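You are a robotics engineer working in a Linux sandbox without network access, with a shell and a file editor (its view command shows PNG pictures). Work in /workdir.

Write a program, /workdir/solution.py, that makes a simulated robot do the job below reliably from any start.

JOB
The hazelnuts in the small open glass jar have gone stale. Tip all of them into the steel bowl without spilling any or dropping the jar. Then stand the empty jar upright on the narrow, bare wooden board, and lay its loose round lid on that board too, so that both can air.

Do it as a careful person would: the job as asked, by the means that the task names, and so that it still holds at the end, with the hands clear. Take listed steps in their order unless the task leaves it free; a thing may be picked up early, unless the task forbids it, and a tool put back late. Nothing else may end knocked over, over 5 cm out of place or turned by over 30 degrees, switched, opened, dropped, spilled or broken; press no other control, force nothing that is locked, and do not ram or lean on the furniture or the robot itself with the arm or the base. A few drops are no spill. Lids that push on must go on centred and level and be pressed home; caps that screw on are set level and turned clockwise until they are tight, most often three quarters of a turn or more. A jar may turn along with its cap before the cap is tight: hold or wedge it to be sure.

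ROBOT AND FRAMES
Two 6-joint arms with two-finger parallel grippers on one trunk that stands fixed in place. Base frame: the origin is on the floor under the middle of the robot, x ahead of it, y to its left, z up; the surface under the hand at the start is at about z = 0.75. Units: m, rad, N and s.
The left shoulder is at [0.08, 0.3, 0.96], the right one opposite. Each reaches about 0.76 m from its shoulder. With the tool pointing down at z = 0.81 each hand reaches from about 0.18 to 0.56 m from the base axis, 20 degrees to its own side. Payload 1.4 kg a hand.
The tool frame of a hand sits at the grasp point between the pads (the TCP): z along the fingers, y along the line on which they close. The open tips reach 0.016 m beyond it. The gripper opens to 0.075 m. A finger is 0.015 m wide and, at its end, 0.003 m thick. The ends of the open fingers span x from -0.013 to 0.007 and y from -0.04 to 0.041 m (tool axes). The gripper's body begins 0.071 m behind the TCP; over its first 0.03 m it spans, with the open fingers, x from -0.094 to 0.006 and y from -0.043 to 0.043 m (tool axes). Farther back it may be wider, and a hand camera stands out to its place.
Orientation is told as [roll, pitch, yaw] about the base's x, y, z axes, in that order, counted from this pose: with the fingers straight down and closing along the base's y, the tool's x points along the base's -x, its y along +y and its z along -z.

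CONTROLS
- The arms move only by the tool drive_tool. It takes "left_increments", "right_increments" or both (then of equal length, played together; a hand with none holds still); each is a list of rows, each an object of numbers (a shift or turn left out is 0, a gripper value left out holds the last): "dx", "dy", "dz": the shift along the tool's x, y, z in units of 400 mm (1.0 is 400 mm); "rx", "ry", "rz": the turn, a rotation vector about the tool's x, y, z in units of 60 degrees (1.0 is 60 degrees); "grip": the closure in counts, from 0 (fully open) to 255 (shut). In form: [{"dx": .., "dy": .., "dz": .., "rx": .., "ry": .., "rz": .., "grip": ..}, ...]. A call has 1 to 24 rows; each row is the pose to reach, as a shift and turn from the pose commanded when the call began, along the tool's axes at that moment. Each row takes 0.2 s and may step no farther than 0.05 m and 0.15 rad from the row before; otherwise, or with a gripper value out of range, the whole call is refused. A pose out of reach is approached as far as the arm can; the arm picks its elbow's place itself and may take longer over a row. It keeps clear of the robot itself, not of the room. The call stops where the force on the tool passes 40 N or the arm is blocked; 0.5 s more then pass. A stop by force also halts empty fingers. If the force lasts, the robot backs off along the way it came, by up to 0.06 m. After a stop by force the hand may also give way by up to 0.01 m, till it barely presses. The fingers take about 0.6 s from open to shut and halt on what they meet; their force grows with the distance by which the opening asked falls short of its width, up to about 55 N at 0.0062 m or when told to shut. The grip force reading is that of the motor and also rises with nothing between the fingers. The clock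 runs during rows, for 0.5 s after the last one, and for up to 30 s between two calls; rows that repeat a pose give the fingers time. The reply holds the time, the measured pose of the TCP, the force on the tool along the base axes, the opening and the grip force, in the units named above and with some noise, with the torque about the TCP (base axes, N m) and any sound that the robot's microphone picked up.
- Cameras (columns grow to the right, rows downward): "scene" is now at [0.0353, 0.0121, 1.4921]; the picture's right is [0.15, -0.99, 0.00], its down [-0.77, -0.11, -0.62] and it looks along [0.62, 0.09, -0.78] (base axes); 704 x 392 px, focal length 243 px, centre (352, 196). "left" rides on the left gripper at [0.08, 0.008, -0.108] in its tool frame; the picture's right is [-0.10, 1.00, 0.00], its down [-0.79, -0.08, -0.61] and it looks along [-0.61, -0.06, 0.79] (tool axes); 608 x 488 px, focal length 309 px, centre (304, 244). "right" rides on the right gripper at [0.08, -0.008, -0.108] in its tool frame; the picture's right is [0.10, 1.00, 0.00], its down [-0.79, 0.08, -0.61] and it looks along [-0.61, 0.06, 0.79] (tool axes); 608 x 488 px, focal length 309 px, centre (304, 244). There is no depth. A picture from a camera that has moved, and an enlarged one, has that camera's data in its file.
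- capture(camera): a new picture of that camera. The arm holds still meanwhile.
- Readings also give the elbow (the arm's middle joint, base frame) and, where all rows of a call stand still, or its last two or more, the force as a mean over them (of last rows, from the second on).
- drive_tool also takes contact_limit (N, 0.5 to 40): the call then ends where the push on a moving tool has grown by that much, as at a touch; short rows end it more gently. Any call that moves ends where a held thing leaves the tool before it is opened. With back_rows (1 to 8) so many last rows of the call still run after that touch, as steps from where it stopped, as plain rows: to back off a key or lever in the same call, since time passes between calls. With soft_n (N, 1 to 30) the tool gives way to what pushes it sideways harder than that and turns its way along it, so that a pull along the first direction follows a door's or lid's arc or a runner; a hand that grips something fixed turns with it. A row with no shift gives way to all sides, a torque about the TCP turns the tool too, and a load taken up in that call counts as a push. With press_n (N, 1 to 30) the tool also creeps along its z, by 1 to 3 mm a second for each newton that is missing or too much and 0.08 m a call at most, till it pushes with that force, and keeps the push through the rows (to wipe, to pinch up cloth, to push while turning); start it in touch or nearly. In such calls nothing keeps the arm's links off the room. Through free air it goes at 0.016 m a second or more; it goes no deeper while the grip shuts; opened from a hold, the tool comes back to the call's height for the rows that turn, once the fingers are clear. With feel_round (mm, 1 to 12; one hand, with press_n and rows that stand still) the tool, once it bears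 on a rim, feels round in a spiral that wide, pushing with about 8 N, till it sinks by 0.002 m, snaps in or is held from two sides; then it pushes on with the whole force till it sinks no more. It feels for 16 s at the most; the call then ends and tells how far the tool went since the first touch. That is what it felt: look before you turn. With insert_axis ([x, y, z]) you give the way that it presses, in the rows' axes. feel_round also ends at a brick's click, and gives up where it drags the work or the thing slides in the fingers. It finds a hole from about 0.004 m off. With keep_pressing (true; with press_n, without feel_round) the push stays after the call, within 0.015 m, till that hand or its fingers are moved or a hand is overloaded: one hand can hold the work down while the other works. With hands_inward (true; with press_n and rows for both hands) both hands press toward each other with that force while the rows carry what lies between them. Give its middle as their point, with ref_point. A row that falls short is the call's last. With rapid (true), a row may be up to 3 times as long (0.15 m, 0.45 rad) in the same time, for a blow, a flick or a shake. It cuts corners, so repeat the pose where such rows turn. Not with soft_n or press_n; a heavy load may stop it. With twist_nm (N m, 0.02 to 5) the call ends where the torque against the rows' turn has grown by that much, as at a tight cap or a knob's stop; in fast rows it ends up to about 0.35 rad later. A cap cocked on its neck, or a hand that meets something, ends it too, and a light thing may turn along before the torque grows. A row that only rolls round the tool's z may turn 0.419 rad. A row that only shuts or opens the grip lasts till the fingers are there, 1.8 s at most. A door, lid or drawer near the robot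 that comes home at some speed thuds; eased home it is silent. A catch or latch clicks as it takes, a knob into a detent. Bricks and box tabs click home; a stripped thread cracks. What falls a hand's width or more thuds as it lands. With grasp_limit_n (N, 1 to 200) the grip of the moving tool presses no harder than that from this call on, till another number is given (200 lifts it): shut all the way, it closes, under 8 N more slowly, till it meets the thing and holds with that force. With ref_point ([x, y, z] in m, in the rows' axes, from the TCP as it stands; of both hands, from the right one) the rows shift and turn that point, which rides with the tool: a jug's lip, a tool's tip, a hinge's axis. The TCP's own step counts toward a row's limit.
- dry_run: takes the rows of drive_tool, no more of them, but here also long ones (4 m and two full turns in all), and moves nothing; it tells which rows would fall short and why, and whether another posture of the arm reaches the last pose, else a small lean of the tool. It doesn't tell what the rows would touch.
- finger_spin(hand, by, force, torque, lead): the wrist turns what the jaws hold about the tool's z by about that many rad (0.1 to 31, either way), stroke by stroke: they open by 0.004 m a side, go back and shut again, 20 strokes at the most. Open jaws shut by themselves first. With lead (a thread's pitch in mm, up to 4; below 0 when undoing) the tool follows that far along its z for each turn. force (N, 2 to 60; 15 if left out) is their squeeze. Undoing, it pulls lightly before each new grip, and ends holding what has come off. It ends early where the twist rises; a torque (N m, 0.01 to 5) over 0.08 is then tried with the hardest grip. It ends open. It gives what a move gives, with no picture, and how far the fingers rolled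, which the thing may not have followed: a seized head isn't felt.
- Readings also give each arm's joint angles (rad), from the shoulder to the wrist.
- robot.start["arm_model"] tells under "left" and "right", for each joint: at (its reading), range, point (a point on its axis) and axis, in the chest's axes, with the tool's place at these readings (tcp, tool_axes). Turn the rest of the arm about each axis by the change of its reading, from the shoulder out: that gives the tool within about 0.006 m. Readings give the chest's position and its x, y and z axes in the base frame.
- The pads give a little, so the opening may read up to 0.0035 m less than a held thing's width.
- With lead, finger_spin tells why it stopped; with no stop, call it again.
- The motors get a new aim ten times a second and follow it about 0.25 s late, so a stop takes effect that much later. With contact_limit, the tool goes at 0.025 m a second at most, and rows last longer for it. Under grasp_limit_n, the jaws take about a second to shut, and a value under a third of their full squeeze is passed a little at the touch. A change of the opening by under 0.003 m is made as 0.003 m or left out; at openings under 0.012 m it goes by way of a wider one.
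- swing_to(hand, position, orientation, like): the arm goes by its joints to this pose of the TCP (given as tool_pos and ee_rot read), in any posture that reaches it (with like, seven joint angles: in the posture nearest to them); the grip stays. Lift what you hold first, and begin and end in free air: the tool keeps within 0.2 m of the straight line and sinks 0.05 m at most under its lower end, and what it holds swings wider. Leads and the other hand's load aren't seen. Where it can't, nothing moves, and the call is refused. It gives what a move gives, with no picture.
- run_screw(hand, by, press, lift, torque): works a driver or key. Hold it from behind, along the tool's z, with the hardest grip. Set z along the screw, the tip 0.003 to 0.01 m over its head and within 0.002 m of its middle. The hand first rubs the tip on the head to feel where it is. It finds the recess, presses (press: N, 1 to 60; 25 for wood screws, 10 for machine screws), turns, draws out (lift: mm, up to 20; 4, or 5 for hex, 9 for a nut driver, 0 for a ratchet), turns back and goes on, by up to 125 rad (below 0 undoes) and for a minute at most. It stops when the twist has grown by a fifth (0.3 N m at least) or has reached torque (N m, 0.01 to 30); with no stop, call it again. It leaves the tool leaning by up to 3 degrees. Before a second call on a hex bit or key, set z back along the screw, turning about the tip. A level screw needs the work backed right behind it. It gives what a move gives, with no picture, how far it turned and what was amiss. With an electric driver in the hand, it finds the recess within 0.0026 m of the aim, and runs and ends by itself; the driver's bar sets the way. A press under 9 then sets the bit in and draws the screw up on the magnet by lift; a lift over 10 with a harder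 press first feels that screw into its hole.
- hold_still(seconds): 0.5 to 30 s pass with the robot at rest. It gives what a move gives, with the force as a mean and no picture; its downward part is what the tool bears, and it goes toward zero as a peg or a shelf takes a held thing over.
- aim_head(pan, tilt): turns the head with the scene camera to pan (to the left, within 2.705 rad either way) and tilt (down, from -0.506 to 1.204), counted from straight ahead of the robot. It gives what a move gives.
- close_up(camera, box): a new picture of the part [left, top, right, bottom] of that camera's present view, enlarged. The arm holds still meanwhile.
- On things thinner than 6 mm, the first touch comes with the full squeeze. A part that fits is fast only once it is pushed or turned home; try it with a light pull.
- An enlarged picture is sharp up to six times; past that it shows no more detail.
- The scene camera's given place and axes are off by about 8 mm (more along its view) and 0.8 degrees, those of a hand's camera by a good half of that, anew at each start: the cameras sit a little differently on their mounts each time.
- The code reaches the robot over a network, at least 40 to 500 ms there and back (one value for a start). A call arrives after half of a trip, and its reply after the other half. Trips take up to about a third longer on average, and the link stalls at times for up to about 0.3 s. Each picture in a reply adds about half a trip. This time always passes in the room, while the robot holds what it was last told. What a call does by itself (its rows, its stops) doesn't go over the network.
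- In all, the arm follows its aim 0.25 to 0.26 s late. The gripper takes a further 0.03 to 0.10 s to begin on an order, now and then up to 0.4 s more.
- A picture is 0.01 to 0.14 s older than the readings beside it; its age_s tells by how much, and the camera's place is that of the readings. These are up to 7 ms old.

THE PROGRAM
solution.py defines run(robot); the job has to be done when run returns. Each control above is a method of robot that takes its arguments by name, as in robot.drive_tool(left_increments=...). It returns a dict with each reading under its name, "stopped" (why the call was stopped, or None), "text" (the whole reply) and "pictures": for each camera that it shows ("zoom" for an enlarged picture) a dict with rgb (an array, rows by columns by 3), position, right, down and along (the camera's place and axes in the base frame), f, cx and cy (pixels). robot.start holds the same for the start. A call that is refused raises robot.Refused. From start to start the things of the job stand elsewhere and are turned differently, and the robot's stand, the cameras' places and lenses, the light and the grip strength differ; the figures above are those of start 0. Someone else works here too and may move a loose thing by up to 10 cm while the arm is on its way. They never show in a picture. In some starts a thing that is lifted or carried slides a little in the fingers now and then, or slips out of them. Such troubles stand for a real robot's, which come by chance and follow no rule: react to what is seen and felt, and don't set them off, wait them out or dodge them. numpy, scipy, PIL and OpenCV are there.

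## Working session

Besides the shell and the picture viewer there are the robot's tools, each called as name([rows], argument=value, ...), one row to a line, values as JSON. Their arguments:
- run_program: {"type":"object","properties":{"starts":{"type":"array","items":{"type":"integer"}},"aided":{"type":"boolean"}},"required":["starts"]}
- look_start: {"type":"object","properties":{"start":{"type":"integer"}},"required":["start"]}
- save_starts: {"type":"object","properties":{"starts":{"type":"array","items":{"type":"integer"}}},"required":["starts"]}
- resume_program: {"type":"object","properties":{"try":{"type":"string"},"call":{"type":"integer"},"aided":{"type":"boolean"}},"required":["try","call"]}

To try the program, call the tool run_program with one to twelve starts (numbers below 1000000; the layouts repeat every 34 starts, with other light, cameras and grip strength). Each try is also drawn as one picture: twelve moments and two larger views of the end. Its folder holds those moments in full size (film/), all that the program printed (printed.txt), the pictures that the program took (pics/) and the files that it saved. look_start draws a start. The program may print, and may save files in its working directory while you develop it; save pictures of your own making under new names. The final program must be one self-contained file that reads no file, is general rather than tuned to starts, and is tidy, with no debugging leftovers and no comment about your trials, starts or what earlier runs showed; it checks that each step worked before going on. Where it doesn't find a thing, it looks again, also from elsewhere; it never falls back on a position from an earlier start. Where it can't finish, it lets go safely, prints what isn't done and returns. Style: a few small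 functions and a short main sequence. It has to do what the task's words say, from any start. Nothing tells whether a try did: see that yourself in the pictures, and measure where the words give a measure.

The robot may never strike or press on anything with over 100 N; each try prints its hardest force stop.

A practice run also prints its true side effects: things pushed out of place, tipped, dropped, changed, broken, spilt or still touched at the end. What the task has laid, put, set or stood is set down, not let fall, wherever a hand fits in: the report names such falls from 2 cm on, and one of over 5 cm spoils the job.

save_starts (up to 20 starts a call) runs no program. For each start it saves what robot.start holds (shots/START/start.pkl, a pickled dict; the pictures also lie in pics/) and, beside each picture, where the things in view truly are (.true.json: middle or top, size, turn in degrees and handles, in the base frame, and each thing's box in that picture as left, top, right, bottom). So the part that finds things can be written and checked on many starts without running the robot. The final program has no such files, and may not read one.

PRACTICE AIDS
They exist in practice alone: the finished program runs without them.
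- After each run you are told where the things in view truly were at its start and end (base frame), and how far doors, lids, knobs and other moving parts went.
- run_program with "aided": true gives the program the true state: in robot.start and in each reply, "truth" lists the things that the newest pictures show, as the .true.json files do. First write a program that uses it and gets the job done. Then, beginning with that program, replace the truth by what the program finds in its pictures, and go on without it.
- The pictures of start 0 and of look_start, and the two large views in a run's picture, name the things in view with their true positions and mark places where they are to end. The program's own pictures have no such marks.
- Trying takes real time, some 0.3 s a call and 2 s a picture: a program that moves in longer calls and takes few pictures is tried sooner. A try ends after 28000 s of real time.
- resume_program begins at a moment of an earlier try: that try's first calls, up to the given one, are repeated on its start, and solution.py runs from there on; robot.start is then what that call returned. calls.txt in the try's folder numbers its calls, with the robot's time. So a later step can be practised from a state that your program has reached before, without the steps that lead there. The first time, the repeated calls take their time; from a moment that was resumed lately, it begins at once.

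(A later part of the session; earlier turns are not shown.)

```bash
cd /workdir && ls && cat dev/build.sh && cat dev/wrap.py && wc -l src/* && cat src/a_model.py src/b_see.py
```

```text
__pycache__
dev
kin_check.py
pics
runs
shots
solution.py
src
start0
view
#!/bin/bash
cd /workdir; cat src/[a-e]_*.py dev/wrap.py > solution.py; python -m py_compile solution.py && wc -l solution.py


# ---- development wrapper (not part of the final program)
import pickle, time, traceback
np.set_printoptions(suppress=True, linewidth=200)
DEV = dict(lines=[], calls=[], clock=0, truth={}, arms={})
def log(text):
    DEV['lines'].append(f"[{len(DEV['calls'])} {DEV['clock']:.0f}s] {text}")
class Spy:
    def __init__(s, robot): s._r = robot; s.start = robot.start; s.Refused = robot.Refused
    def __getattr__(s, name):
        def call(**kw):
            r = getattr(s._r, name)(**kw)
            DEV['clock'] = r.get('clock', DEV['clock'])
            T = {t['name'].split()[-1]: t for t in r.get('truth') or []}
            held = {k: (a.load, a.offset.copy()) for k, a in DEV['arms'].items() if a.load}
            DEV['calls'].append(dict(name=name, kw={k: v for k, v in kw.items() if 'increments' not in k}, truth=T, held={k: (tuple(l), o) for k, (l, o) in held.items()},
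                                     read={k: v for k, v in r.items() if k not in ('pictures', 'truth')},
                                     pics={k: dict(p, rgb=cv2.imencode('.jpg', p['rgb'], [cv2.IMWRITE_JPEG_QUALITY, 97])[1]) for k, p in (r.get('pictures') or {}).items()}))
            extra = [l for l in r.get('text', '').split('\n') if l.strip() and not l.startswith(('left_', 'right_', 'chest', 'head', 'clock', 'left joints', 'right joints', 'stops so far'))]
            if extra and name in ('drive_tool', 'swing_to'): log('   ! ' + ' / '.join(extra)[:200])
            return r
        return call
_run, _init, _print = run, Arm.__init__, print
def _arm_init(self, robot, side): _init(self, robot, side); DEV['arms'][side] = self
Arm.__init__ = _arm_init
def print(*a): log(' '.join(map(str, a))); _print(*a)
def run(robot):
    t0 = time.time()
    try: _run(Spy(robot))
    except SystemError: pass
    except Exception: log(traceback.format_exc()); _print(traceback.format_exc()[-600:])
    finally:
        log(f'real {time.time() - t0:.0f}s')
        open('log.txt', 'w').write('\n'.join(DEV['lines']) + '\n'); pickle.dump(DEV['calls'], open('calls.pkl', 'wb'))
  161 src/a_model.py
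  185 src/b_see.py
  158 src/c_arm.py
  129 src/d_plan.py
  241 src/e_job.py
  874 total
"""Tips the hazelnuts into the steel bowl, then puts the jar and its lid on the bare board."""
from collections import namedtuple

import cv2
import numpy as np
from scipy.optimize import least_squares
from scipy.spatial.transform import Rotation

X, Y, UP = np.eye(3)
RNG = np.random.default_rng(0)


class Mishap(Exception):
    """A step did not work out."""


# ---------------------------------------------------------------- geometry

def turn(axis, angle=1.0):
    vec = np.asarray(axis, float) * np.asarray(angle, float)[..., None]
    return Rotation.from_rotvec(vec.reshape(-1, 3)).as_matrix().reshape(vec.shape[:-1] + (3, 3))


def rotvec(rot):
    return Rotation.from_matrix(rot).as_rotvec()


def heading(angle):
    return np.stack([np.cos(angle), np.sin(angle), np.zeros_like(angle)], -1)


def unit(vec):
    return vec / np.linalg.norm(vec, axis=-1, keepdims=True)


def place(pos, rot, points):
    return pos[..., None, :] + points @ np.swapaxes(rot, -1, -2)


def circle(radius, z=0.0):
    return radius * heading(np.linspace(0, 2 * np.pi, 37)) + UP * z


def polyline(corners, counts):
    sides = [np.linspace(a, b, n, endpoint=False) for a, b, n in zip(corners, corners[1:], counts)]
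    return np.vstack(sides + [corners[-1]])


# ---------------------------------------------------------------- the things

# outline: the edges by which a thing is known, `level` above its foot; tone: how it looks inside them;
# faintest: the lowest match that counts as seeing it; hull: spheres (height, radius) round it.
Thing = namedtuple('Thing', 'outline level tone faintest radius height hull')
TABLE = 0.75
WORKSPACE = np.array([0.53, 0.0, TABLE])
JAR = Thing(np.vstack([circle(0.0288), circle(0.0255, 0.0012)]), 0.1, 'clear', 0.21, 0.034, 0.114,
            np.array([(0.03, 0.038), (0.07, 0.038), (0.1, 0.031)]))
BOWL = Thing(circle(0.104), 0.101, 'metal', 0.2, 0.104, 0.101, np.array([(0.085, 0.104)]))
LID = Thing(circle(0.0286), 0.015, 'metal', 0.3, 0.029, 0.015, np.array([(0.015, 0.03)]))
BOARD = Thing(polyline(np.array([(1, 1, 0), (-1, 1, 0), (-1, -1, 0), (1, -1, 0), (1, 1, 0)]) * [0.118, 0.049, 0],
                       (14, 14, 14, 14)), 0.011, 'bare', 0.19, 0.06, 0.012, None)
THINGS = {'jar': JAR, 'bowl': BOWL, 'lid': LID, 'board': BOARD}  # each may hide the ones after it
BOARD_HALF = np.array([0.12, 0.05])
MOUTH = 0.024
ANYTHING = [(0.6, 0.0, 0.7, TABLE + BOARD.height + JAR.height)]  # an obstacle that stands for the whole table

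# pinch: height of the grip above the foot; depth: its place along the fingers; weight in N;
# dips: slopes of the fingers in degrees, each with a cost.
Handling = namedtuple('Handling', 'pinch depth weight dips')
HANDLING = {'jar': Handling(0.07, 0.003, 3.3, {55: 0, 42: 0.2, 32: 0.5, 23: 1}),
            'lid': Handling(0.0125, 0.007, 0.2, {75: 0, 60: 0.1, 50: 0.3, 43: 0.8})}
POURING_DIPS = (147, 154)  # past the vertical: the camera is on top and looks into the jar
LEANS = {0: 0, 8: 2.5}  # degrees by which a thing may be set down tilted to gain reach, each with a cost


# ---------------------------------------------------------------- the arm's model

DOWN = np.diag([-1.0, 1.0, -1.0])
ROOT = {'left': np.array([0.06, 0.3, 0.96]), 'right': np.array([0.06, -0.3, 0.96])}
MIRROR = {'left': np.array([-1, 1, 1, 1, -1, -1]), 'right': np.ones(6)}
ZERO = np.array([0, 0, 0, 0, np.pi / 2, 0])
PARKED = {'left': np.array([1.2, -0.45, 1.9, 1.0, 0, 0]), 'right': np.array([-1.2, -0.45, 1.9, 1.0, 0, 0])}
SHOULDER, UPPER, FORE, SKEW, WRIST = 0.02, 0.264, 0.2522, 0.24, 0.074
HAND = np.array([0.044, 0.0, 0.1663])
LOW = np.array([-2.58, -1.536, SKEW, -1.536, -1.536, -2.059])
HIGH = np.array([2.58, 2.059, 3.054, 1.536, 1.536, 2.059])
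STIFFNESS = np.array([80, 80, 80, 10, 10, 10])
FRICTION = np.array([0.002, 0.011, 0.008, 0.007, 0.003, 0.003])
DECK = np.array([0.16, 0.42, 0.89])  # front, side and top of the robot's own platform
HULL = np.array([(x, s * y, z, r) for x, y, z, r in ((-0.003, 0.039, 0.008, 0.01), (-0.012, 0.042, -0.025, 0.016),
                                                     (-0.02, 0.05, -0.065, 0.024), (-0.075, 0.055, -0.082, 0.022))
                 for s in (1, -1)]
                + [(-0.075, 0, -0.09, 0.026), (-0.044, 0, -0.12, 0.035), (-0.044, 0, -0.166, 0.04),
                   (0, 0, -0.125, 0.015), (0.04, 0, -0.122, 0.012), (0.085, 0, -0.115, 0.02)])
FINGER = polyline([(0.0054, 0.0553, -0.0356), (0.0054, 0.0452, -0.0103), (0.0054, 0.0405, 0.0154),
                   (0.0054, 0.0375, 0.0154), (-0.007, 0.0375, 0.0127), (-0.0343, 0.0375, -0.0256)], (8, 7, 1, 4, 12))
FINGERS = np.vstack([FINGER, FINGER[::-1] * [1, -1, 1]])


def attitude(yaw, dip):
    return turn(UP, yaw) @ turn(Y, np.radians(dip - 90)) @ DOWN


def bearing(side, point):
    return np.arctan2(point[1] - ROOT[side][1], point[0] - ROOT[side][0])


def forward(side, q):
    """The tool's position and axes, and points along the arm, at joint angles q."""
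    swing = turn(UP, q[..., 0])
    elbow = ROOT[side] + swing @ X * SHOULDER + swing @ turn(Y, q[..., 1]) @ UP * UPPER
    knuckle = elbow + swing @ turn(Y, q[..., 1] + q[..., 2] - SKEW) @ UP * FORE
    link = swing @ turn(Y, q[..., 1:4].sum(-1))
    wrist = knuckle + link @ UP * WRIST
    rot = link @ turn(X, q[..., 4]) @ turn(UP, q[..., 5])
    links = [*np.linspace(knuckle, elbow, 5), wrist - link @ X * 0.06]
    return wrist + rot @ HAND, rot, np.stack(links, -2)


def inverse(side, pos, rot):
    """Joint angles for a pose of the tool, and how far they stay within their limits (below 0: out of reach)."""
    wrist = pos - rot @ HAND - ROOT[side]
    swing = np.arctan2(wrist[..., 1], wrist[..., 0])
    m = turn(UP, -swing) @ rot
    pitch = np.arctan2(m[..., 0, 2], m[..., 2, 2]) % (2 * np.pi)
    out = np.hypot(wrist[..., 0], wrist[..., 1]) - SHOULDER - WRIST * np.sin(pitch)
    up = wrist[..., 2] - WRIST * np.cos(pitch)
    span = np.hypot(out, up)
    bend = np.arccos(np.clip((span ** 2 - UPPER ** 2 - FORE ** 2) / (2 * UPPER * FORE), -1, 1))
    lift = np.arctan2(out, up) - np.arctan2(FORE * np.sin(bend), UPPER + FORE * np.cos(bend))
    q = np.stack([swing, lift, bend + SKEW, pitch - lift - bend - SKEW,
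                  -np.arcsin(np.clip(m[..., 1, 2], -1, 1)), np.arctan2(m[..., 1, 0], m[..., 1, 1])], -1)
    slack = np.minimum(q - LOW, HIGH - q)
    slack[..., 2] = np.minimum(HIGH[2] - q[..., 2], (UPPER + FORE - span) * 10)
    return q, slack.min(-1)


def spheres(side, q, hull):
    """Centres and radii of spheres that cover the hand (`hull`, in the tool frame) and the forearm."""
    pos, rot, links = forward(side, q)
    return np.concatenate([place(pos, rot, hull[:, :3]), links], -2), np.r_[hull[:, 3], [0.042] * links.shape[-2]]


def clearance(side, q, obstacles, hull=HULL, floor=TABLE):
    """The gap between the arm and the table, the deck or upright cylinders (x, y, radius, top) higher than `floor`."""
    centres, radii = spheres(side, q, hull)
    gap = np.minimum(centres[..., 2] - TABLE, np.linalg.norm(np.maximum(abs(centres) - DECK, 0), axis=-1))
    gap[..., :2] += 0.02  # the fingertips may go down to the table
    for x, y, radius, top in obstacles:
        aside = np.hypot(centres[..., 0] - x, centres[..., 1] - y) - radius
        gap = np.minimum(gap, np.hypot(np.maximum(aside, 0), np.maximum(centres[..., 2] - top, 0)) + (top < floor + 0.002))
    return (gap - radii).min(-1)


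def raised(side, q, level):
    """The posture q with the shoulder lifted until the tool is about at `level`."""
    pos, _, links = forward(side, q)
    angle = max(level - pos[2], 0) / np.linalg.norm(links[0] - ROOT[side])
    return np.clip(q + angle * np.array([0, -1, 0, 1, 0, 0]), LOW + 0.05, HIGH - 0.05)


# ---------------------------------------------------------------- seeing

class View:
    """A picture with its camera. Places in the picture and the directions of its edges are complex numbers."""

    def __init__(self, picture):
        self.origin = np.array(picture['position'])
        self.axes = np.array([picture['right'], picture['down'], picture['along']])
        self.f, self.centre = picture['f'], complex(picture['cx'], picture['cy'])
        rgb = cv2.GaussianBlur(picture['rgb'].astype(np.float32), (0, 0), 0.8) + 12
        self.warmth = (rgb[..., 0] - rgb[..., 2]) / rgb.max(2)
        self.grey = np.clip((0.38 - self.warmth) / 0.2, 0, 1)
        slopes = [np.gradient(c, axis=1) + 1j * np.gradient(c, axis=0) for c in (np.log(rgb.sum(2)), 1.5 * self.warmth)]
        self.edges = sum(s ** 2 for s in slopes) / (sum(abs(s) ** 2 for s in slopes) + 0.03 ** 2)
        self.hidden = np.zeros(self.grey.shape, np.uint8)

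    def move(self, pos, rot):
        self.origin, self.axes = pos + rot @ self.origin, self.axes @ rot.T

    def project(self, points):
        seen = (points - self.origin) @ self.axes.T
        return self.centre + self.f * (seen[..., 0] + 1j * seen[..., 1]) / np.maximum(seen[..., 2], 0.01)

    def hide(self, centres, radii):
        """Marks what lies behind some spheres as neither for nor against a match."""
        sizes = self.f * radii / np.maximum((centres - self.origin) @ self.axes[2], 0.05)
        for spot, size in zip(self.project(centres), sizes):
            cv2.circle(self.hidden, (int(spot.real), int(spot.imag)), int(size), 1, -1)

    def sample(self, image, spots, outside=0):
        rows = np.clip(spots.imag + 1, 0, image.shape[0] + 1).astype(int)
        columns = np.clip(spots.real + 1, 0, image.shape[1] + 1).astype(int)
        return np.pad(image, 1, constant_values=outside)[rows, columns]

    def lines(self, sigma):
        """Edges that stand out from the texture round them, blurred by sigma pixels."""
        pair = np.dstack([self.edges.real, self.edges.imag]).astype(np.float32)
        pair = cv2.GaussianBlur(pair, (0, 0), sigma) - cv2.GaussianBlur(pair, (0, 0), 3 * sigma + 3)
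        return pair[..., 0] + 1j * pair[..., 1]

    def faults(self, thing):
        """What speaks against a thing inside it and round it, each with the scale of the outline at which to probe."""
        clutter = cv2.dilate(np.clip(4 * abs(self.lines(1)) - 0.7, 0, 1), np.ones((5, 5)))
        inside = {'metal': 0.6 - 0.6 * self.grey, 'clear': 0.6 * self.grey, 'bare': np.maximum(0.6 * self.grey, clutter)}
        return [(0.55, inside[thing.tone] * (1 - self.hidden)), (1 + 0.04 / thing.radius, 0.6 * clutter * (1 - self.hidden))]

    def match(self, lines, faults, outline, poses):
        """How well edges follow an outline all round, at each of many poses."""
        spots = self.project(place(poses[:, :3], turn(poses[:, 3:]), outline))
        along = np.diff(spots)
        way, middles = np.conj(along / abs(along)) ** 2, spots[:, :-1] + along / 2
        hidden = self.sample(self.hidden, middles, outside=1)
        edge = -(self.sample(lines, middles) * way).real * (1 - hidden)
        edge += hidden * np.minimum(0.5 * edge.sum(1) / ((1 - hidden).sum(1) + 3), 0.16)[:, None]
        quarters = np.array([part.mean(1) for part in np.array_split(edge, 4, axis=1)])
        score = (quarters.mean(0) - 0.6 * quarters.std(0)) * (1 - abs(way.mean(1)) ** 4)
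        for scale, fault in faults:
            score *= 1 - self.sample(fault, scale * spots[:, ::3] + (1 - scale) * spots.mean(1, keepdims=True)).mean(1)
        return score

    def fit(self, outline, guess, spread, count, faults=()):
        """The pose (position, rotation vector) within guess +- spread at which an outline matches best, and its match."""
        guess, spread = np.array(guess, float), np.array(spread, float)
        pixel = np.linalg.norm(guess[:3] - self.origin) / self.f
        size = np.linalg.norm(outline - outline.mean(0), axis=1).mean()
        poses = guess + spread * RNG.uniform(-1, 1, (count, 6))
        for blur in np.geomspace(0.004, 0.0002, 16):
            lines = self.lines(max(blur / pixel, 1))
            score = np.concatenate([self.match(lines, faults, outline, part)
                                    for part in np.array_split(poses, len(poses) // 1000)])
            best = poses[np.argsort(-score)[:int(20 + blur * 60000)]]
            a, b, c = best[RNG.integers(len(best), size=(3, 2000))]
            step = (b - c) * RNG.random((2000, 1)) + blur / np.repeat([1, size], 3) * RNG.normal(size=(2000, 6))
            poses = np.vstack([best, np.clip(a + step * RNG.random((2000, 1)), guess - spread, guess + spread)])
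        return best[0], score.max()

    def find(self, thing, foot, reach):
        """The foot, turn and match of a level thing within `reach` (x, y) of `foot`."""
        spread = [*reach, 0.02, 0, 0, 1.7 if thing is BOARD else 0]
        count = int(4000 + np.prod(reach) * (2e6 if thing is BOARD else 3e5))
        pose, match = self.fit(thing.outline, [*foot + UP * thing.level, 0, 0, 0], spread, count, self.faults(thing))
        return self.onto(pose[:3], foot[2] + thing.level) - UP * thing.level, pose[5], match

    def onto(self, point, z):
        """Where the line of sight through a point passes the height z."""
        return self.origin + (point - self.origin) * (z - self.origin[2]) / (point[2] - self.origin[2])


class Scene:
    """Where the things stand, as the head camera sees them."""

    def __init__(self, robot):
        self.robot, self.feet, self.along, self.free = robot, {}, None, None
        self.bias = np.zeros(3)  # from where the head camera puts a thing to where the hands find it
        self.aim(0.0, 1.0)

    def aim(self, pan, tilt):
        self.robot.aim_head(pan=pan, tilt=tilt)
        self.wide = View(self.robot.capture(camera='scene')['pictures']['scene'])

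    def close_up(self, point, f):
        size = 2 * np.array([self.wide.centre.real, self.wide.centre.imag])
        half = size / 2 * min(self.wide.f / f, 1)
        spot = self.wide.project(point)
        middle = np.clip([spot.real, spot.imag], half, size - half)
        box = np.r_[middle - half, middle + half].astype(int).tolist()
        view = View(self.robot.close_up(camera='scene', box=box)['pictures']['zoom'])
        view.move(self.bias, np.eye(3))
        return view

    def correct(self, shift):
        self.bias = self.bias + shift
        self.feet = {name: foot + shift for name, foot in self.feet.items()}

    def overview(self):
        return self.close_up(WORKSPACE, 400)

    def locate(self, name, near, arm=None):
        """The foot, turn and match of a thing near a place, seen past the other things and an arm."""
        thing, near = THINGS[name], np.r_[near[:2], TABLE]
        view = self.close_up(near + UP * thing.level, 750)
        for other in set(self.feet).intersection(list(THINGS)[:list(THINGS).index(name)]):
            heights, radii = THINGS[other].hull.T
            view.hide(self.feet[other] + np.outer(heights, UP), radii + 0.005)
        if arm:
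            view.hide(*spheres(arm.side, arm.goal, arm.hull() + [0, 0, 0, 0.012]))
        foot, yaw, match = view.find(thing, near, (0.12, 0.12))
        log(f'track {name} {foot.round(3)} {match:.2f}')
        if name in HANDLING and 'board' in self.feet:
            on_top = view.onto(foot + UP * thing.level, TABLE + BOARD.height + thing.level) - UP * thing.level
            foot = on_top if self.margin(on_top) > 0 else foot
        return foot, yaw, match

    def track(self, name, near):
        """Notes where a thing is, if it is seen near a place; a fainter match will do just where it last was."""
        foot, yaw, match = self.locate(name, near)
        expected = name in self.feet and np.linalg.norm(foot - self.feet[name]) < 0.015
        if match < THINGS[name].faintest * (0.7 if expected else 1):
            return False
        self.feet[name] = foot
        if name == 'board':
            self.along = heading(yaw)
        return True

    def search(self, name, view):
        """Looks closely at the likeliest places in a view of the whole table, until the thing is seen."""
        finds = [view.find(THINGS[name], WORKSPACE + Y * y, (0.37, 0.2)) for y in (-0.4, 0, 0.4)]
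        return any(self.track(name, foot) for foot, _, _ in sorted(finds, key=lambda find: -find[2]))

    def board_has_moved(self, arm):
        foot, yaw, _ = self.locate('board', self.feet['board'], arm)
        return np.linalg.norm(foot - self.feet['board']) > 0.012 or abs(heading(yaw) @ self.along) < 0.995

    def on_board(self, name):
        return {name, 'board'} <= set(self.feet) and self.margin(self.feet[name]) > THINGS[name].radius - 0.001

    def margin(self, foot):
        """How far a place lies inside the board's edges."""
        offset = foot - self.feet['board']
        return (BOARD_HALF - abs(offset @ np.c_[self.along, np.cross(UP, self.along)])).min(-1)

    def obstacles(self, but=None, **moved):
        """The things, save one, as upright cylinders (x, y, radius, top)."""
        feet = {**self.feet, **moved}
        return [(*(foot + self.along * s)[:2], THINGS[name].radius, foot[2] + THINGS[name].height)
                for name, foot in feet.items() if name != but
                for s in ((-0.08, -0.027, 0.027, 0.08) if name == 'board' else (0,))]

    def board_spots(self):
        """Places on the board, in rows of three across it."""
        return np.array([self.feet['board'] + UP * BOARD.height + self.along * s + np.cross(UP, self.along) * t
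                         for s in np.linspace(-0.08, 0.08, 11) for t in (-0.01, 0, 0.01)])

    def free_spots(self):
        """Places on the bare table top: far from any edge, and in the same clear area as that round the board."""
        view, cell = self.overview(), 0.004
        grid = np.dstack(np.broadcast_arrays(*np.mgrid[0.16:0.96:cell, -0.64:0.64:cell], TABLE))
        plain = view.sample(abs(view.lines(1)), view.project(grid), outside=1) < 0.3
        room = cv2.distanceTransform(plain.astype(np.uint8), cv2.DIST_L2, 5) * cell
        areas = cv2.connectedComponents((room > 0.045).astype(np.uint8))[1]
        beside = (areas > 0) & (np.linalg.norm(grid - self.feet['board'], axis=-1) < 0.22)
        free = (areas == np.bincount(areas[beside], minlength=1).argmax()) & (room > 0.06) & (grid[..., 0] < 0.75)
        return grid[::8, ::8][free[::8, ::8]]
```

```bash
cd /workdir && cat src/c_arm.py src/d_plan.py
```

```text
# ---------------------------------------------------------------- moving

# A thing in the hand: its foot and axis in the tool frame, and the grip's opening on it.
Load = namedtuple('Load', 'name dip foot axis width')


def loaded_hull(name, foot, axis):
    return np.vstack([HULL] + [[*foot + axis * height, radius] for height, radius in THINGS[name].hull])


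def subdivide(side, start, path, step, angle):
    """A path of postures with enough put in between that the tool shifts and turns by no more than so much."""
    postures = [start]
    for q in path:
        pos, rot, _ = forward(side, np.linspace(postures[-1], q, 9))
        shift = np.linalg.norm(np.diff(pos, axis=0), axis=1).max() * 8
        twist = np.linalg.norm(rotvec(np.swapaxes(rot[:-1], 1, 2) @ rot[1:]), axis=1).max() * 8
        postures += list(np.linspace(postures[-1], q, int(max(shift / step, twist / angle)) + 2)[1:])
    return postures[1:]


class Arm:
    """One arm, driven in its true joint angles: the read ones plus offsets that it learns from its camera."""

    def __init__(self, robot, side):
        self.robot, self.side = robot, side
        self.offset, self.sightings, self.mounts = np.zeros(6), [], []
        self.load, self.weight = None, 0.0
        self.read(robot.start)
        self.stop_here()

    def read(self, reply):
        self.angles = (np.delete(reply[self.side + '_joint angles'], 2) - ZERO) * MIRROR[self.side]
        self.width = reply[self.side + '_grip_width']

    def pose(self):
        return forward(self.side, self.angles + self.offset)[:2]

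    def hull(self):
        return loaded_hull(self.load.name, self.load.foot, self.load.axis) if self.load else HULL

    def stop_here(self):
        self.goal, self.command = self.angles + self.offset, self.angles
        self.way, self.trim = np.zeros(6), np.zeros(6)

    def sag(self, q):
        """How far the joints give for each newton in the hand."""
        return (forward(self.side, q)[0][2] - forward(self.side, q + 1e-4 * np.eye(6))[0][:, 2]) / 1e-4 / STIFFNESS

    def aim(self, q):
        """The command that brings the soft, sticky joints to q."""
        self.way = np.where(abs(q - self.goal) > 4e-4, np.sign(q - self.goal), self.way)
        self.goal = q
        command = q - self.offset - self.weight * self.sag(q) + FRICTION * self.way + self.trim
        return np.clip(command, LOW + 0.01, HIGH - 0.01)

    def follow(self, path, step=0.035, angle=0.11, **row):
        commands = [self.aim(q) for q in subdivide(self.side, self.goal, path, step, angle)]
        commands = np.array(subdivide(self.side, self.command, commands, 0.046, 0.14))
        for part in np.array_split(commands, (len(commands) + 23) // 24):
            (start, axes, _), (pos, rot, _) = forward(self.side, self.command), forward(self.side, part)
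            moves = np.c_[(pos - start) @ axes / 0.4, rotvec(axes.T @ rot) / (np.pi / 3)].tolist()
            rows = [dict(zip(('dx', 'dy', 'dz', 'rx', 'ry', 'rz'), move), **row) for move in moves]
            reply = self.robot.drive_tool(**{self.side + '_increments': rows})
            self.read(reply)
            self.command = part[-1]
            if reply['stopped']:
                self.stop_here()
            if self.load and self.width < self.load.width - 0.02:
                name, self.load, self.weight = self.load.name, None, 0.0
                raise Mishap(f'the {name} slipped out of the hand')
            if reply['stopped']:
                raise Mishap(f"the {self.side} arm was stopped: {reply['stopped']}")

    def line(self, pos, rot=None, **pace):
        start, axes, _ = forward(self.side, self.goal)
        share = np.linspace(0, 1, int(np.linalg.norm(pos - start) / 0.025) + 2)[1:]
        twist = np.zeros(3) if rot is None else rotvec(axes.T @ rot)
        self.follow(inverse(self.side, start + (pos - start) * share[:, None], axes @ turn(twist, share))[0], **pace)

    def travel(self, q, obstacles):
        """Goes to a posture by the lowest way that clears the obstacles."""
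        for level in np.arange(TABLE, TABLE + 0.4, 0.02):
            ends = [raised(self.side, end, level) for end in (self.goal, q)]
            if clearance(self.side, np.linspace(*ends, 30), obstacles, self.hull()).min() > (0.02 if self.load else 0.04):
                break
        self.trim = np.zeros(6)
        self.follow([*ends, q])

    def settle(self):
        """Takes up what is left between the goal and the posture reached, weighing the load by it."""
        error = self.goal - self.angles - self.offset
        if self.load:
            sag = self.sag(self.goal)
            extra = np.clip(-(sag @ error) / (sag @ sag), -self.weight, 3)
            self.weight, error = self.weight + extra, error + extra * sag
        self.trim = self.trim + error
        self.way = np.where(abs(error) > 0.002, np.sign(error), self.way)
        self.follow([self.goal])

    def grip(self, closure):
        self.follow([self.goal], grip=closure)

    def park(self):
        """Takes the arm out of the head camera's view."""
        if abs(self.angles - PARKED[self.side]).max() > 0.2:
            self.travel(PARKED[self.side] + self.offset, ANYTHING)
            pos, rot, _ = forward(self.side, self.command)
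            self.read(self.robot.swing_to(hand=self.side, position=pos.tolist(),
                                          orientation=Rotation.from_matrix(rot @ DOWN).as_euler('xyz').tolist(),
                                          like=np.insert(self.command * MIRROR[self.side] + ZERO, 2, 0).tolist()))

    def view(self):
        """The hand camera's view in the tool frame, with its mount measured on the open fingers."""
        reply = self.robot.hold_still(seconds=0.5)
        self.read(reply)
        view = View(self.robot.capture(camera=self.side)['pictures'][self.side])
        axes = Rotation.from_euler('xyz', reply[self.side + '_ee_rot']).as_matrix() @ DOWN
        view.move(-axes.T @ reply[self.side + '_tool_pos'], axes.T)
        if not self.load:
            self.mounts.append(view.fit(FINGERS, np.zeros(6), [0.016] * 3 + [0] * 3, 8000)[0][:3])
        view.move(-np.median(self.mounts, axis=0), np.eye(3))
        return view

    def sight(self, scene, name, reach):
        """Finds a thing's foot from close by, and learns the errors of the arm and of the head camera from it."""
        thing, view = THINGS[name], self.view()
        pos, rot = self.pose()
        view.move(pos, rot)
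        top = scene.feet[name] + UP * thing.level
        pose, match = view.fit(thing.outline, [*top, 0, 0, 0], [reach, reach, reach / 2, reach * 3, reach * 3, 0],
                               int(reach * 1.5e6), [] if thing is JAR else view.faults(thing)[:1])
        log(f'sight {name} {((pose[:3] - top) * 1e3).round(1)} {np.degrees(pose[3:5]).round(1)} {match:.2f}')
        if match < 0.15:
            raise Mishap(f'the {name} is not under the hand')
        obliqueness = 1 - unit(top - view.origin)[2] ** 2  # a circle shows its lean only when seen from the side
        seen = (pose[:3] - pos) @ rot
        self.sightings.append((self.angles, seen, turn(pose[3:]) @ UP @ rot * obliqueness, top - scene.bias))
        self.calibrate()
        pos, rot = self.pose()
        scene.correct((pos + rot @ seen - top) * [1, 1, 0])
        log(f'   offset {np.degrees(self.offset).round(1)} bias {(scene.bias * 1e3).round(1)} dz {(pos + rot @ seen - top)[2] * 1e3:.1f}')
        return pos + rot @ seen - UP * thing.level

    def calibrate(self):
        """The joint offsets that best explain all sightings, allowing for the head camera's own error."""
        angles, seen, axis, tops = map(np.array, zip(*self.sightings))

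        def misfit(unknown):
            pos, rot, _ = forward(self.side, angles + unknown[:6])
            miss = pos + (rot @ seen[..., None])[..., 0] - tops - [*unknown[6:], 0]
            lean = (rot @ axis[..., None])[:, :2]
            return np.r_[unknown / [0.02, 0.02, 0.02, 0.035, 0.03, 0.055, 0.01, 0.01], miss.ravel() / 0.003, lean.ravel() / 0.012]

        offset = least_squares(misfit, np.zeros(8), loss='soft_l1', f_scale=2).x[:6]
        self.goal, self.offset = self.goal + offset - self.offset, offset


# ---------------------------------------------------------------- planning

Carry = namedtuple('Carry', 'cost side dip spot')
ROOM = 0.04  # between the rim of the bowl and the jar or the hand
YAWS = np.radians(np.arange(0, 360, 6))


def grasp_point(name, foot, rot):
    return foot + UP * HANDLING[name].pinch - rot[..., 2] * HANDLING[name].depth


def lookout(name, foot, rot, share=1.0):
    """Where the tool hovers to look at a thing: above it and a little back."""
    return foot + UP * THINGS[name].level + share * (UP * 0.09 - 0.03 * unit(rot[..., 2] * [1, 1, 0]))


def grasp_costs(name, side, dip, feet, obstacles):
    """How awkward it is to hold a thing at each of some places from each side of it; infinite where it can't be done."""
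    rot, feet = attitude(YAWS, dip), np.reshape(feet, (-1, 1, 3))
    low, high = grasp_point(name, feet, rot), lookout(name, feet, rot)
    q, slack = inverse(side, np.linspace(low, high, 3), rot)
    slack = slack.min(0)
    gap = np.zeros_like(slack)
    if (slack > 0.05).any():
        floor = np.broadcast_to(feet[..., 2], slack.shape)[slack > 0.05, None]
        gap[slack > 0.05] = clearance(side, q[:, slack > 0.05], obstacles, floor=floor).min(0)
    cost = 0.04 / np.maximum(slack, 0.05) + 0.012 / np.maximum(gap, 0.003) + 0.3 * abs(q[0, ..., 4])
    return np.where(gap > 0.003, cost, np.inf)


def leaving_costs(name, side, dip, feet, obstacles):
    """The like for setting a thing down, with a further axis in front for its lean."""
    return np.array([grasp_costs(name, side, dip - lean, feet, obstacles) + cost for lean, cost in LEANS.items()])


def carry_costs(name, sources, targets, obstacles):
    """The ways to hold a thing, and what each costs from every source to every target."""
    holds, costs = [], []
    for side in ROOT:
        for dip, dislike in HANDLING[name].dips.items():
            take = grasp_costs(name, side, dip, sources, obstacles).min(1)
            holds.append((side, dip))
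            costs.append(dislike + take[:, None] + leaving_costs(name, side, dip, targets, obstacles).min((0, 2)))
    return holds, np.array(costs)


def best_carry(name, source, spots, spot_costs, obstacles):
    holds, costs = carry_costs(name, source, spots, obstacles)
    costs = costs[:, 0] + spot_costs
    hold, spot = np.unravel_index(costs.argmin(), costs.shape)
    return Carry(costs.min(), *holds[hold], spots[spot])


def board_costs(scene, name):
    """Places on the board and their costs: away from its edges is safest, and there has to be room for both things."""
    spots, other = scene.board_spots(), 'lid' if name == 'jar' else 'jar'

    def costs(name, neighbour):
        apart = np.linalg.norm((spots - neighbour)[:, :2], axis=1)
        return (0.012 / (scene.margin(spots) - THINGS[name].radius) + 40 * ((spots - spots.mean(0)) ** 2).sum(1)
                + np.where(apart > 0.075, 20 * np.maximum(0.105 - apart, 0), np.inf))

    if scene.on_board(other):
        return spots, costs(name, scene.feet[other])
    later = [(carry_costs(other, scene.feet[other], spots, scene.obstacles(other, **{name: spot}))[1] + costs(other, spot)).min()
             for spot in spots[1::3]]
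    return spots, costs(name, scene.feet[other]) + np.repeat(np.minimum(later, 20), 3)


def pour_path(side, foot, axis, roll, bowl, steepest, short):
    """The smoothest run of postures that tilts the jar from 60 degrees to `steepest` with its lip low over the bowl,
    `short` of the middle, and its cost. The jar is held at foot and axis in the tool frame, the wrist rolled by `roll`."""
    across = unit(np.cross(Y, axis))
    upright = np.stack([across, np.cross(axis, across), axis])
    hull = loaded_hull('jar', foot, axis)
    rim = TABLE + BOWL.height
    outward, circuit = bearing(side, bowl), np.radians(np.arange(0, 360, 7.5))
    way, spin = (grid.ravel() for grid in np.meshgrid(outward + circuit, circuit))
    ahead = heading(way)
    aim = (bowl - short * heading(outward)) * [1, 1, 0]
    cost = paths = None
    for tilt in np.radians(np.arange(60, steepest + 1, 10)):
        tip = turn(np.cross(UP, ahead), tilt)
        rot = tip @ turn(UP, way + spin) @ upright
        lip = rot @ (foot + axis * JAR.height) + (tip @ ahead[..., None])[..., 0] * MOUTH
        pos = aim - ahead * 0.025 * np.sin(tilt) - lip * [1, 1, 0]
        centres = place(pos, rot, hull[:, :3])
        aside = np.maximum(np.linalg.norm(centres[..., :2] - bowl[:2], axis=-1) - BOWL.radius, 0)
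        overlap = (hull[:, 3] + ROOM) ** 2 - aside ** 2
        floor = np.where(overlap > 0, rim + np.sqrt(abs(overlap)), TABLE + 0.04 + hull[:, 3])
        pos[:, 2] = (floor - centres[..., 2]).max(1)
        q, slack = inverse(side, pos, rot)
        fine = slack > 0.08
        if fine.any():
            fine[fine] = clearance(side, q[fine], [(*bowl[:2], BOWL.radius, rim)]) > 0.018
        if not fine.any():
            return np.inf, None
        q, fall = q[fine], (pos + lip)[fine, 2] - rim - ROOM
        own = fall * (10 if tilt > 1.6 else 1) + 0.02 / slack[fine]
        if cost is None:
            cost, paths = own + np.where(q[:, 5] * roll > 0, 0.2 * (q[:, 4:] ** 2).sum(1), np.inf), q[:, None]
        else:
            step = q[:, None] - paths[:, -1]
            total = cost + np.where(abs(step).max(-1) < 0.4, 4 * (step ** 2).sum(-1), np.inf)
            cost, paths = total.min(1) + own, np.concatenate([paths[total.argmin(1)], q[:, None]], 1)
    return cost.min(), paths[cost.argmin()]


def best_pour(side, foot, axis, roll, bowl):
    options = []
    for steepest in (160, 150):
        for short in (0, 0.02, 0.04, 0.05, 0.06):
            cost, path = pour_path(side, foot, axis, roll, bowl, steepest, short)
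            options.append((cost + (160 - steepest) * 0.25 + 1500 * short ** 2, path))
            if cost < np.inf:
                break
    return min(options, key=lambda option: option[0])


def pouring_costs(scene, feet):
    """The ways to hold the jar for pouring, and what each costs from each of some places."""
    holds, costs = [(side, dip) for side in ROOT for dip in POURING_DIPS], []
    for side, dip in holds:
        rot = attitude(0.0, dip)
        pouring = best_pour(side, -grasp_point('jar', np.zeros(3), rot) @ rot, UP @ rot, 1.8, scene.feet['bowl'])[0]
        costs.append(pouring + grasp_costs('jar', side, dip, feet, scene.obstacles('jar')).min(1))
    return holds, np.array(costs)
```

```bash
cd /workdir && cat src/e_job.py
```

```text
# ---------------------------------------------------------------- the job

def other_views(scene, arms):
    """Views of the table from the head, turned ever farther, and then from each hand."""
    yield scene.overview()
    for pan, tilt in ((0.35, 1.1), (-0.35, 1.1), (0.0, 1.0)):
        scene.aim(pan, tilt)
        yield scene.overview()
    for side, arm in arms.items():
        arm.travel(inverse(side, ROOT[side] * [1, 0.5, 1] + [0.33, 0, 0.1], attitude(0.0, 100))[0], ANYTHING)
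        view = arm.view()
        view.move(*arm.pose())
        arm.park()
        yield view


def survey(scene, arms):
    """Clears the hands away and finds all four things."""
    for arm in arms.values():
        arm.grip(0)
        arm.park()
    lost = [name for name in THINGS if name not in scene.feet or not scene.track(name, scene.feet[name])]
    views = other_views(scene, arms)
    while lost:
        view = next(views, None)
        if view is None:
            raise Mishap(f'the {lost[0]} is not to be seen')
        lost = [name for name in lost if not scene.search(name, view)]
    scene.free = scene.free_spots()


def pick(scene, arm, name, dip):
    """Looks at a thing from ever closer, grips it and lifts it a little."""
    costs = grasp_costs(name, arm.side, dip, scene.feet[name], scene.obstacles(name))[0]
    rot = attitude(YAWS[costs.argmin()], dip)
    arm.travel(inverse(arm.side, lookout(name, scene.feet[name], rot), rot)[0], scene.obstacles())
    foot = arm.sight(scene, name, 0.04)
    for _ in range(2):
        arm.line(lookout(name, foot, rot, 0.5 if dip > 40 else 1.0), rot)
        arm.settle()
        foot = arm.sight(scene, name, 0.02)
    target = grasp_point(name, foot, rot)
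    for share in (0.5, 1.0):
        arm.line(target + (1 - share) * UP * (forward(arm.side, arm.goal)[0] - target), rot, step=0.012)
        log(f'down {((arm.pose()[0] - forward(arm.side, arm.goal)[0]) @ rot * 1e3).round(1)}')
        if np.linalg.norm(arm.pose()[0] - forward(arm.side, arm.goal)[0]) > 0.012:
            raise Mishap(f'the fingers did not get round the {name}')
        arm.settle()
    pos, axes = arm.pose()
    arm.grip(255)
    log(f'width {arm.width}')
    if abs(arm.width - 2 * THINGS[name].radius) > 0.007:
        raise Mishap(f'the fingers did not close on the {name}')
    arm.load = Load(name, dip, (foot - pos) @ axes * [1, 0, 1], unit(UP @ axes * [1, 0, 1]), arm.width)
    arm.weight = HANDLING[name].weight
    arm.line(target + UP * 0.025, step=0.012)
    arm.settle()
    log(f'lifted, weight {arm.weight:.2f}')


def hover(scene, arm, spots, spot_costs):
    """Brings the load over the best of some places; returns the tool's position that would stand it there."""
    name, dip, foot = arm.load[:3]
    costs = leaving_costs(name, arm.side, dip, spots, scene.obstacles(name)) + np.reshape(spot_costs, (-1, 1))
    rolls = inverse(arm.side, spots[:, None], attitude(YAWS, dip))[0][..., 5]
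    costs[:, abs(rolls - arm.goal[5]) > 2] = np.inf  # rolling the wrist over would tip the load
    if np.isinf(costs.min()):
        raise Mishap(f'there is no room to set the {name} down')
    lean, spot, yaw = np.unravel_index(costs.argmin(), costs.shape)
    rot = attitude(YAWS[yaw], dip - list(LEANS)[lean])
    target = spots[spot] - rot @ foot + UP * THINGS[name].radius * np.sin(np.radians(list(LEANS)[lean]))
    arm.travel(inverse(arm.side, target + UP * 0.03, rot)[0], scene.obstacles(name))
    arm.settle()
    log(f'hover {spots[spot].round(3)} lean {lean} cost {costs.min():.1f} weight {arm.weight:.2f}')
    return target


def set_down(scene, arm, target):
    """Lowers the load until the arm no longer follows, lets go and backs off."""
    name, lags = arm.load.name, []
    for height in np.arange(0.012, -0.03, -0.004):
        arm.line(target + UP * height, step=0.01)
        lags.append(arm.pose()[0][2] - target[2] - height)
        if lags[-1] > min(lags) + 0.005:
            break
    else:
        raise Mishap(f'the {name} found nothing to stand on')
    pos, rot = arm.pose()
    log(f'touch {((pos - target) * 1e3).round(1)} lags {(np.array(lags) * 1e3).round(1)}')
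    scene.feet[name] = foot = pos + rot @ arm.load.foot
    arm.load, arm.weight = None, 0.0
    arm.follow([arm.angles + arm.offset])
    arm.grip(0)
    arm.line(lookout(name, foot, rot), step=0.015)


def size_up_bowl(scene, arm):
    """Looks at the bowl with the empty hand, to learn how the arm errs out there."""
    rots = attitude(bearing(arm.side, scene.feet['bowl']), np.arange(90, 35, -5))
    q, slack = inverse(arm.side, scene.feet['bowl'] + UP * BOWL.level - rots @ [-0.03, 0, 0.2], rots)
    arm.travel(q[np.minimum(slack, 0.2).argmax()], scene.obstacles())
    arm.sight(scene, 'bowl', 0.04)


def nuts_in_jar(arm):
    """The share of the held jar's mouth in which the hand's camera sees the edges of brown things."""
    view, (foot, axis) = arm.view(), arm.load[2:4]
    guess = [*foot + axis * JAR.level, *unit(np.cross(UP, axis)) * np.arccos(axis[2])]
    pose, match = view.fit(JAR.outline, guess, [0.015] * 3 + [0.15] * 3, 20000)
    spots = view.project(place(pose[:3], turn(pose[3:]), circle(0.022)))
    mouth = cv2.fillConvexPoly(np.zeros_like(view.hidden), np.c_[spots.real, spots.imag].astype(np.int32), 1)
    brown = cv2.erode((view.warmth > 0.25).astype(np.uint8), np.ones((11, 11)))
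    share = (mouth * brown * (abs(view.lines(1.5)) > 0.4)).sum() / mouth.sum()
    log(f'nuts {share:.4f} ring {match:.2f} {((pose - guess) * 1e3).round(0)}')
    return share


def bowl_is_under(scene, arm):
    view = arm.view()
    view.move(*arm.pose())
    pose, match = view.fit(BOWL.outline, [*scene.feet['bowl'] + UP * BOWL.level, 0, 0, 0], [0.02, 0.02, 0.01, 0, 0, 0], 4000,
                           view.faults(BOWL)[:1])
    log(f"under {match:.2f} {((pose[:3] - scene.feet['bowl'] - UP * BOWL.level) * 1e3).round(0)}")
    return match > 0.125


def pour(scene, arm):
    """Tilts the held jar slowly over the bowl, rocks it until it is seen to be empty and tilts it back."""
    cost, path = best_pour(arm.side, arm.load.foot, arm.load.axis, arm.goal[5], scene.feet['bowl'])
    if np.isinf(cost):
        raise Mishap('the bowl is out of reach')
    arm.travel(path[0], scene.obstacles('jar'))
    arm.settle()
    log(f'pour cost {cost:.1f} knots {len(path)} weight {arm.weight:.2f}')
    if not bowl_is_under(scene, arm):
        raise Mishap('the bowl is not under the jar')
    try:
        arm.follow(path[1:4], angle=0.08)
        arm.follow(path[4:], step=0.012, angle=0.035)
        for most in (0.008, 0.008, 0.02, 0.04):
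            arm.follow([path[-2], *[path[-1]] * 3] * 2)
            if nuts_in_jar(arm) < most:
                return
        raise Mishap('hazelnuts are stuck in the jar')
    finally:
        if arm.load:
            arm.follow(path[abs(path - arm.goal).sum(1).argmin()::-1])


def empty_jar(scene, arms):
    """Empties the jar, first bringing it within the pouring arm's reach if need be. It stays in the hand."""
    holds, costs = pouring_costs(scene, scene.feet['jar'])
    if costs.min() > 8.4:
        staged = pouring_costs(scene, scene.free)[1].min(0) + 3 * np.linalg.norm(scene.free - scene.feet['jar'], axis=1)
        carry = best_carry('jar', scene.feet['jar'], scene.free, staged, scene.obstacles('jar'))
        log(f'direct {costs.min():.1f} staged {carry}')
        if carry.cost < costs.min():
            pick(scene, arms[carry.side], 'jar', carry.dip)
            set_down(scene, arms[carry.side], hover(scene, arms[carry.side], scene.free, staged))
            survey(scene, arms)
            holds, costs = pouring_costs(scene, scene.feet['jar'])
    if np.isinf(costs.min()):
        raise Mishap('no arm can bring the jar over the bowl')
    side, dip = holds[costs.argmin()]
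    log(f'pouring with {side} {dip}')
    size_up_bowl(scene, arms[side])
    pick(scene, arms[side], 'jar', dip)
    pour(scene, arms[side])


def destinations(scene, name):
    """Places on the board, and on the table for a change of grip, with what they cost."""
    spots, costs = board_costs(scene, name)
    table = scene.free if scene.feet[name][2] > TABLE + 0.006 else np.vstack([scene.feet[name], scene.free])
    onward = (carry_costs(name, table, spots, scene.obstacles(name))[1] + costs).min((0, 2))
    return np.vstack([spots, table]), np.r_[costs, onward + 2 + 3 * np.linalg.norm(table - scene.feet[name], axis=1)]


def move_towards_board(scene, arm):
    """Sets the load down on the board, or else where another grip can take it there."""
    name = arm.load.name
    target = hover(scene, arm, *destinations(scene, name))
    if scene.board_has_moved(arm):
        arm.park()
        if not scene.track('board', scene.feet['board']):
            raise Mishap('the board has moved')
        target = hover(scene, arm, *destinations(scene, name))
    set_down(scene, arm, target)


def fill_board(scene, arms):
    """Moves the jar and then the lid, until both are seen to lie wholly on the board."""
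    for _ in range(8):
        arm = next((arm for arm in arms.values() if arm.load), None)
        if not arm:
            name = next((name for name in HANDLING if not scene.on_board(name)), None)
            if not name:
                return
            carry = best_carry(name, scene.feet[name], *destinations(scene, name), scene.obstacles(name))
            log(f'carry {name} {carry.cost:.1f} {carry[1:]}')
            if np.isinf(carry.cost):
                raise Mishap(f'no arm can bring the {name} to the board')
            arm = arms[carry.side]
            pick(scene, arm, name, carry.dip)
        move_towards_board(scene, arm)
        survey(scene, arms)
        log(f'margins {[round(float(scene.margin(scene.feet[name])), 3) for name in HANDLING]}')
    raise Mishap('the things do not stay on the board')


def start_afresh(scene, arms):
    """Puts back what a hand holds, clears the hands away and looks round."""
    for arm in arms.values():
        if arm.load:
            spots = np.vstack([scene.feet[arm.load.name], scene.free])
            set_down(scene, arm, hover(scene, arm, spots, 10 * np.linalg.norm(spots - spots[0], axis=1)))
    survey(scene, arms)


def attempt(scene, arms, step):
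    """Does a step, and after a mishap starts it afresh; tells whether it worked in the end."""
    for tries in range(5):
        try:
            if tries:
                start_afresh(scene, arms)
            step(scene, arms)
            return True
        except (Mishap, scene.robot.Refused) as mishap:
            print(f'Trouble: {mishap}.')
    return False


def run(robot):
    scene, arms = Scene(robot), {side: Arm(robot, side) for side in ROOT}
    emptied = attempt(scene, arms, survey) and attempt(scene, arms, empty_jar)
    if emptied and attempt(scene, arms, fill_board):
        print('Done: the hazelnuts are in the bowl, and the jar and its lid are on the board.')
        return
    attempt(scene, arms, start_afresh)
    undone = ['tipping the hazelnuts into the bowl'] * (not emptied)
    print('Not done:', ', '.join(undone + [f'putting the {name} on the board' for name in HANDLING if not scene.on_board(name)]))
```

```bash
cd /workdir && bash dev/build.sh
```

```text
909 solution.py
```

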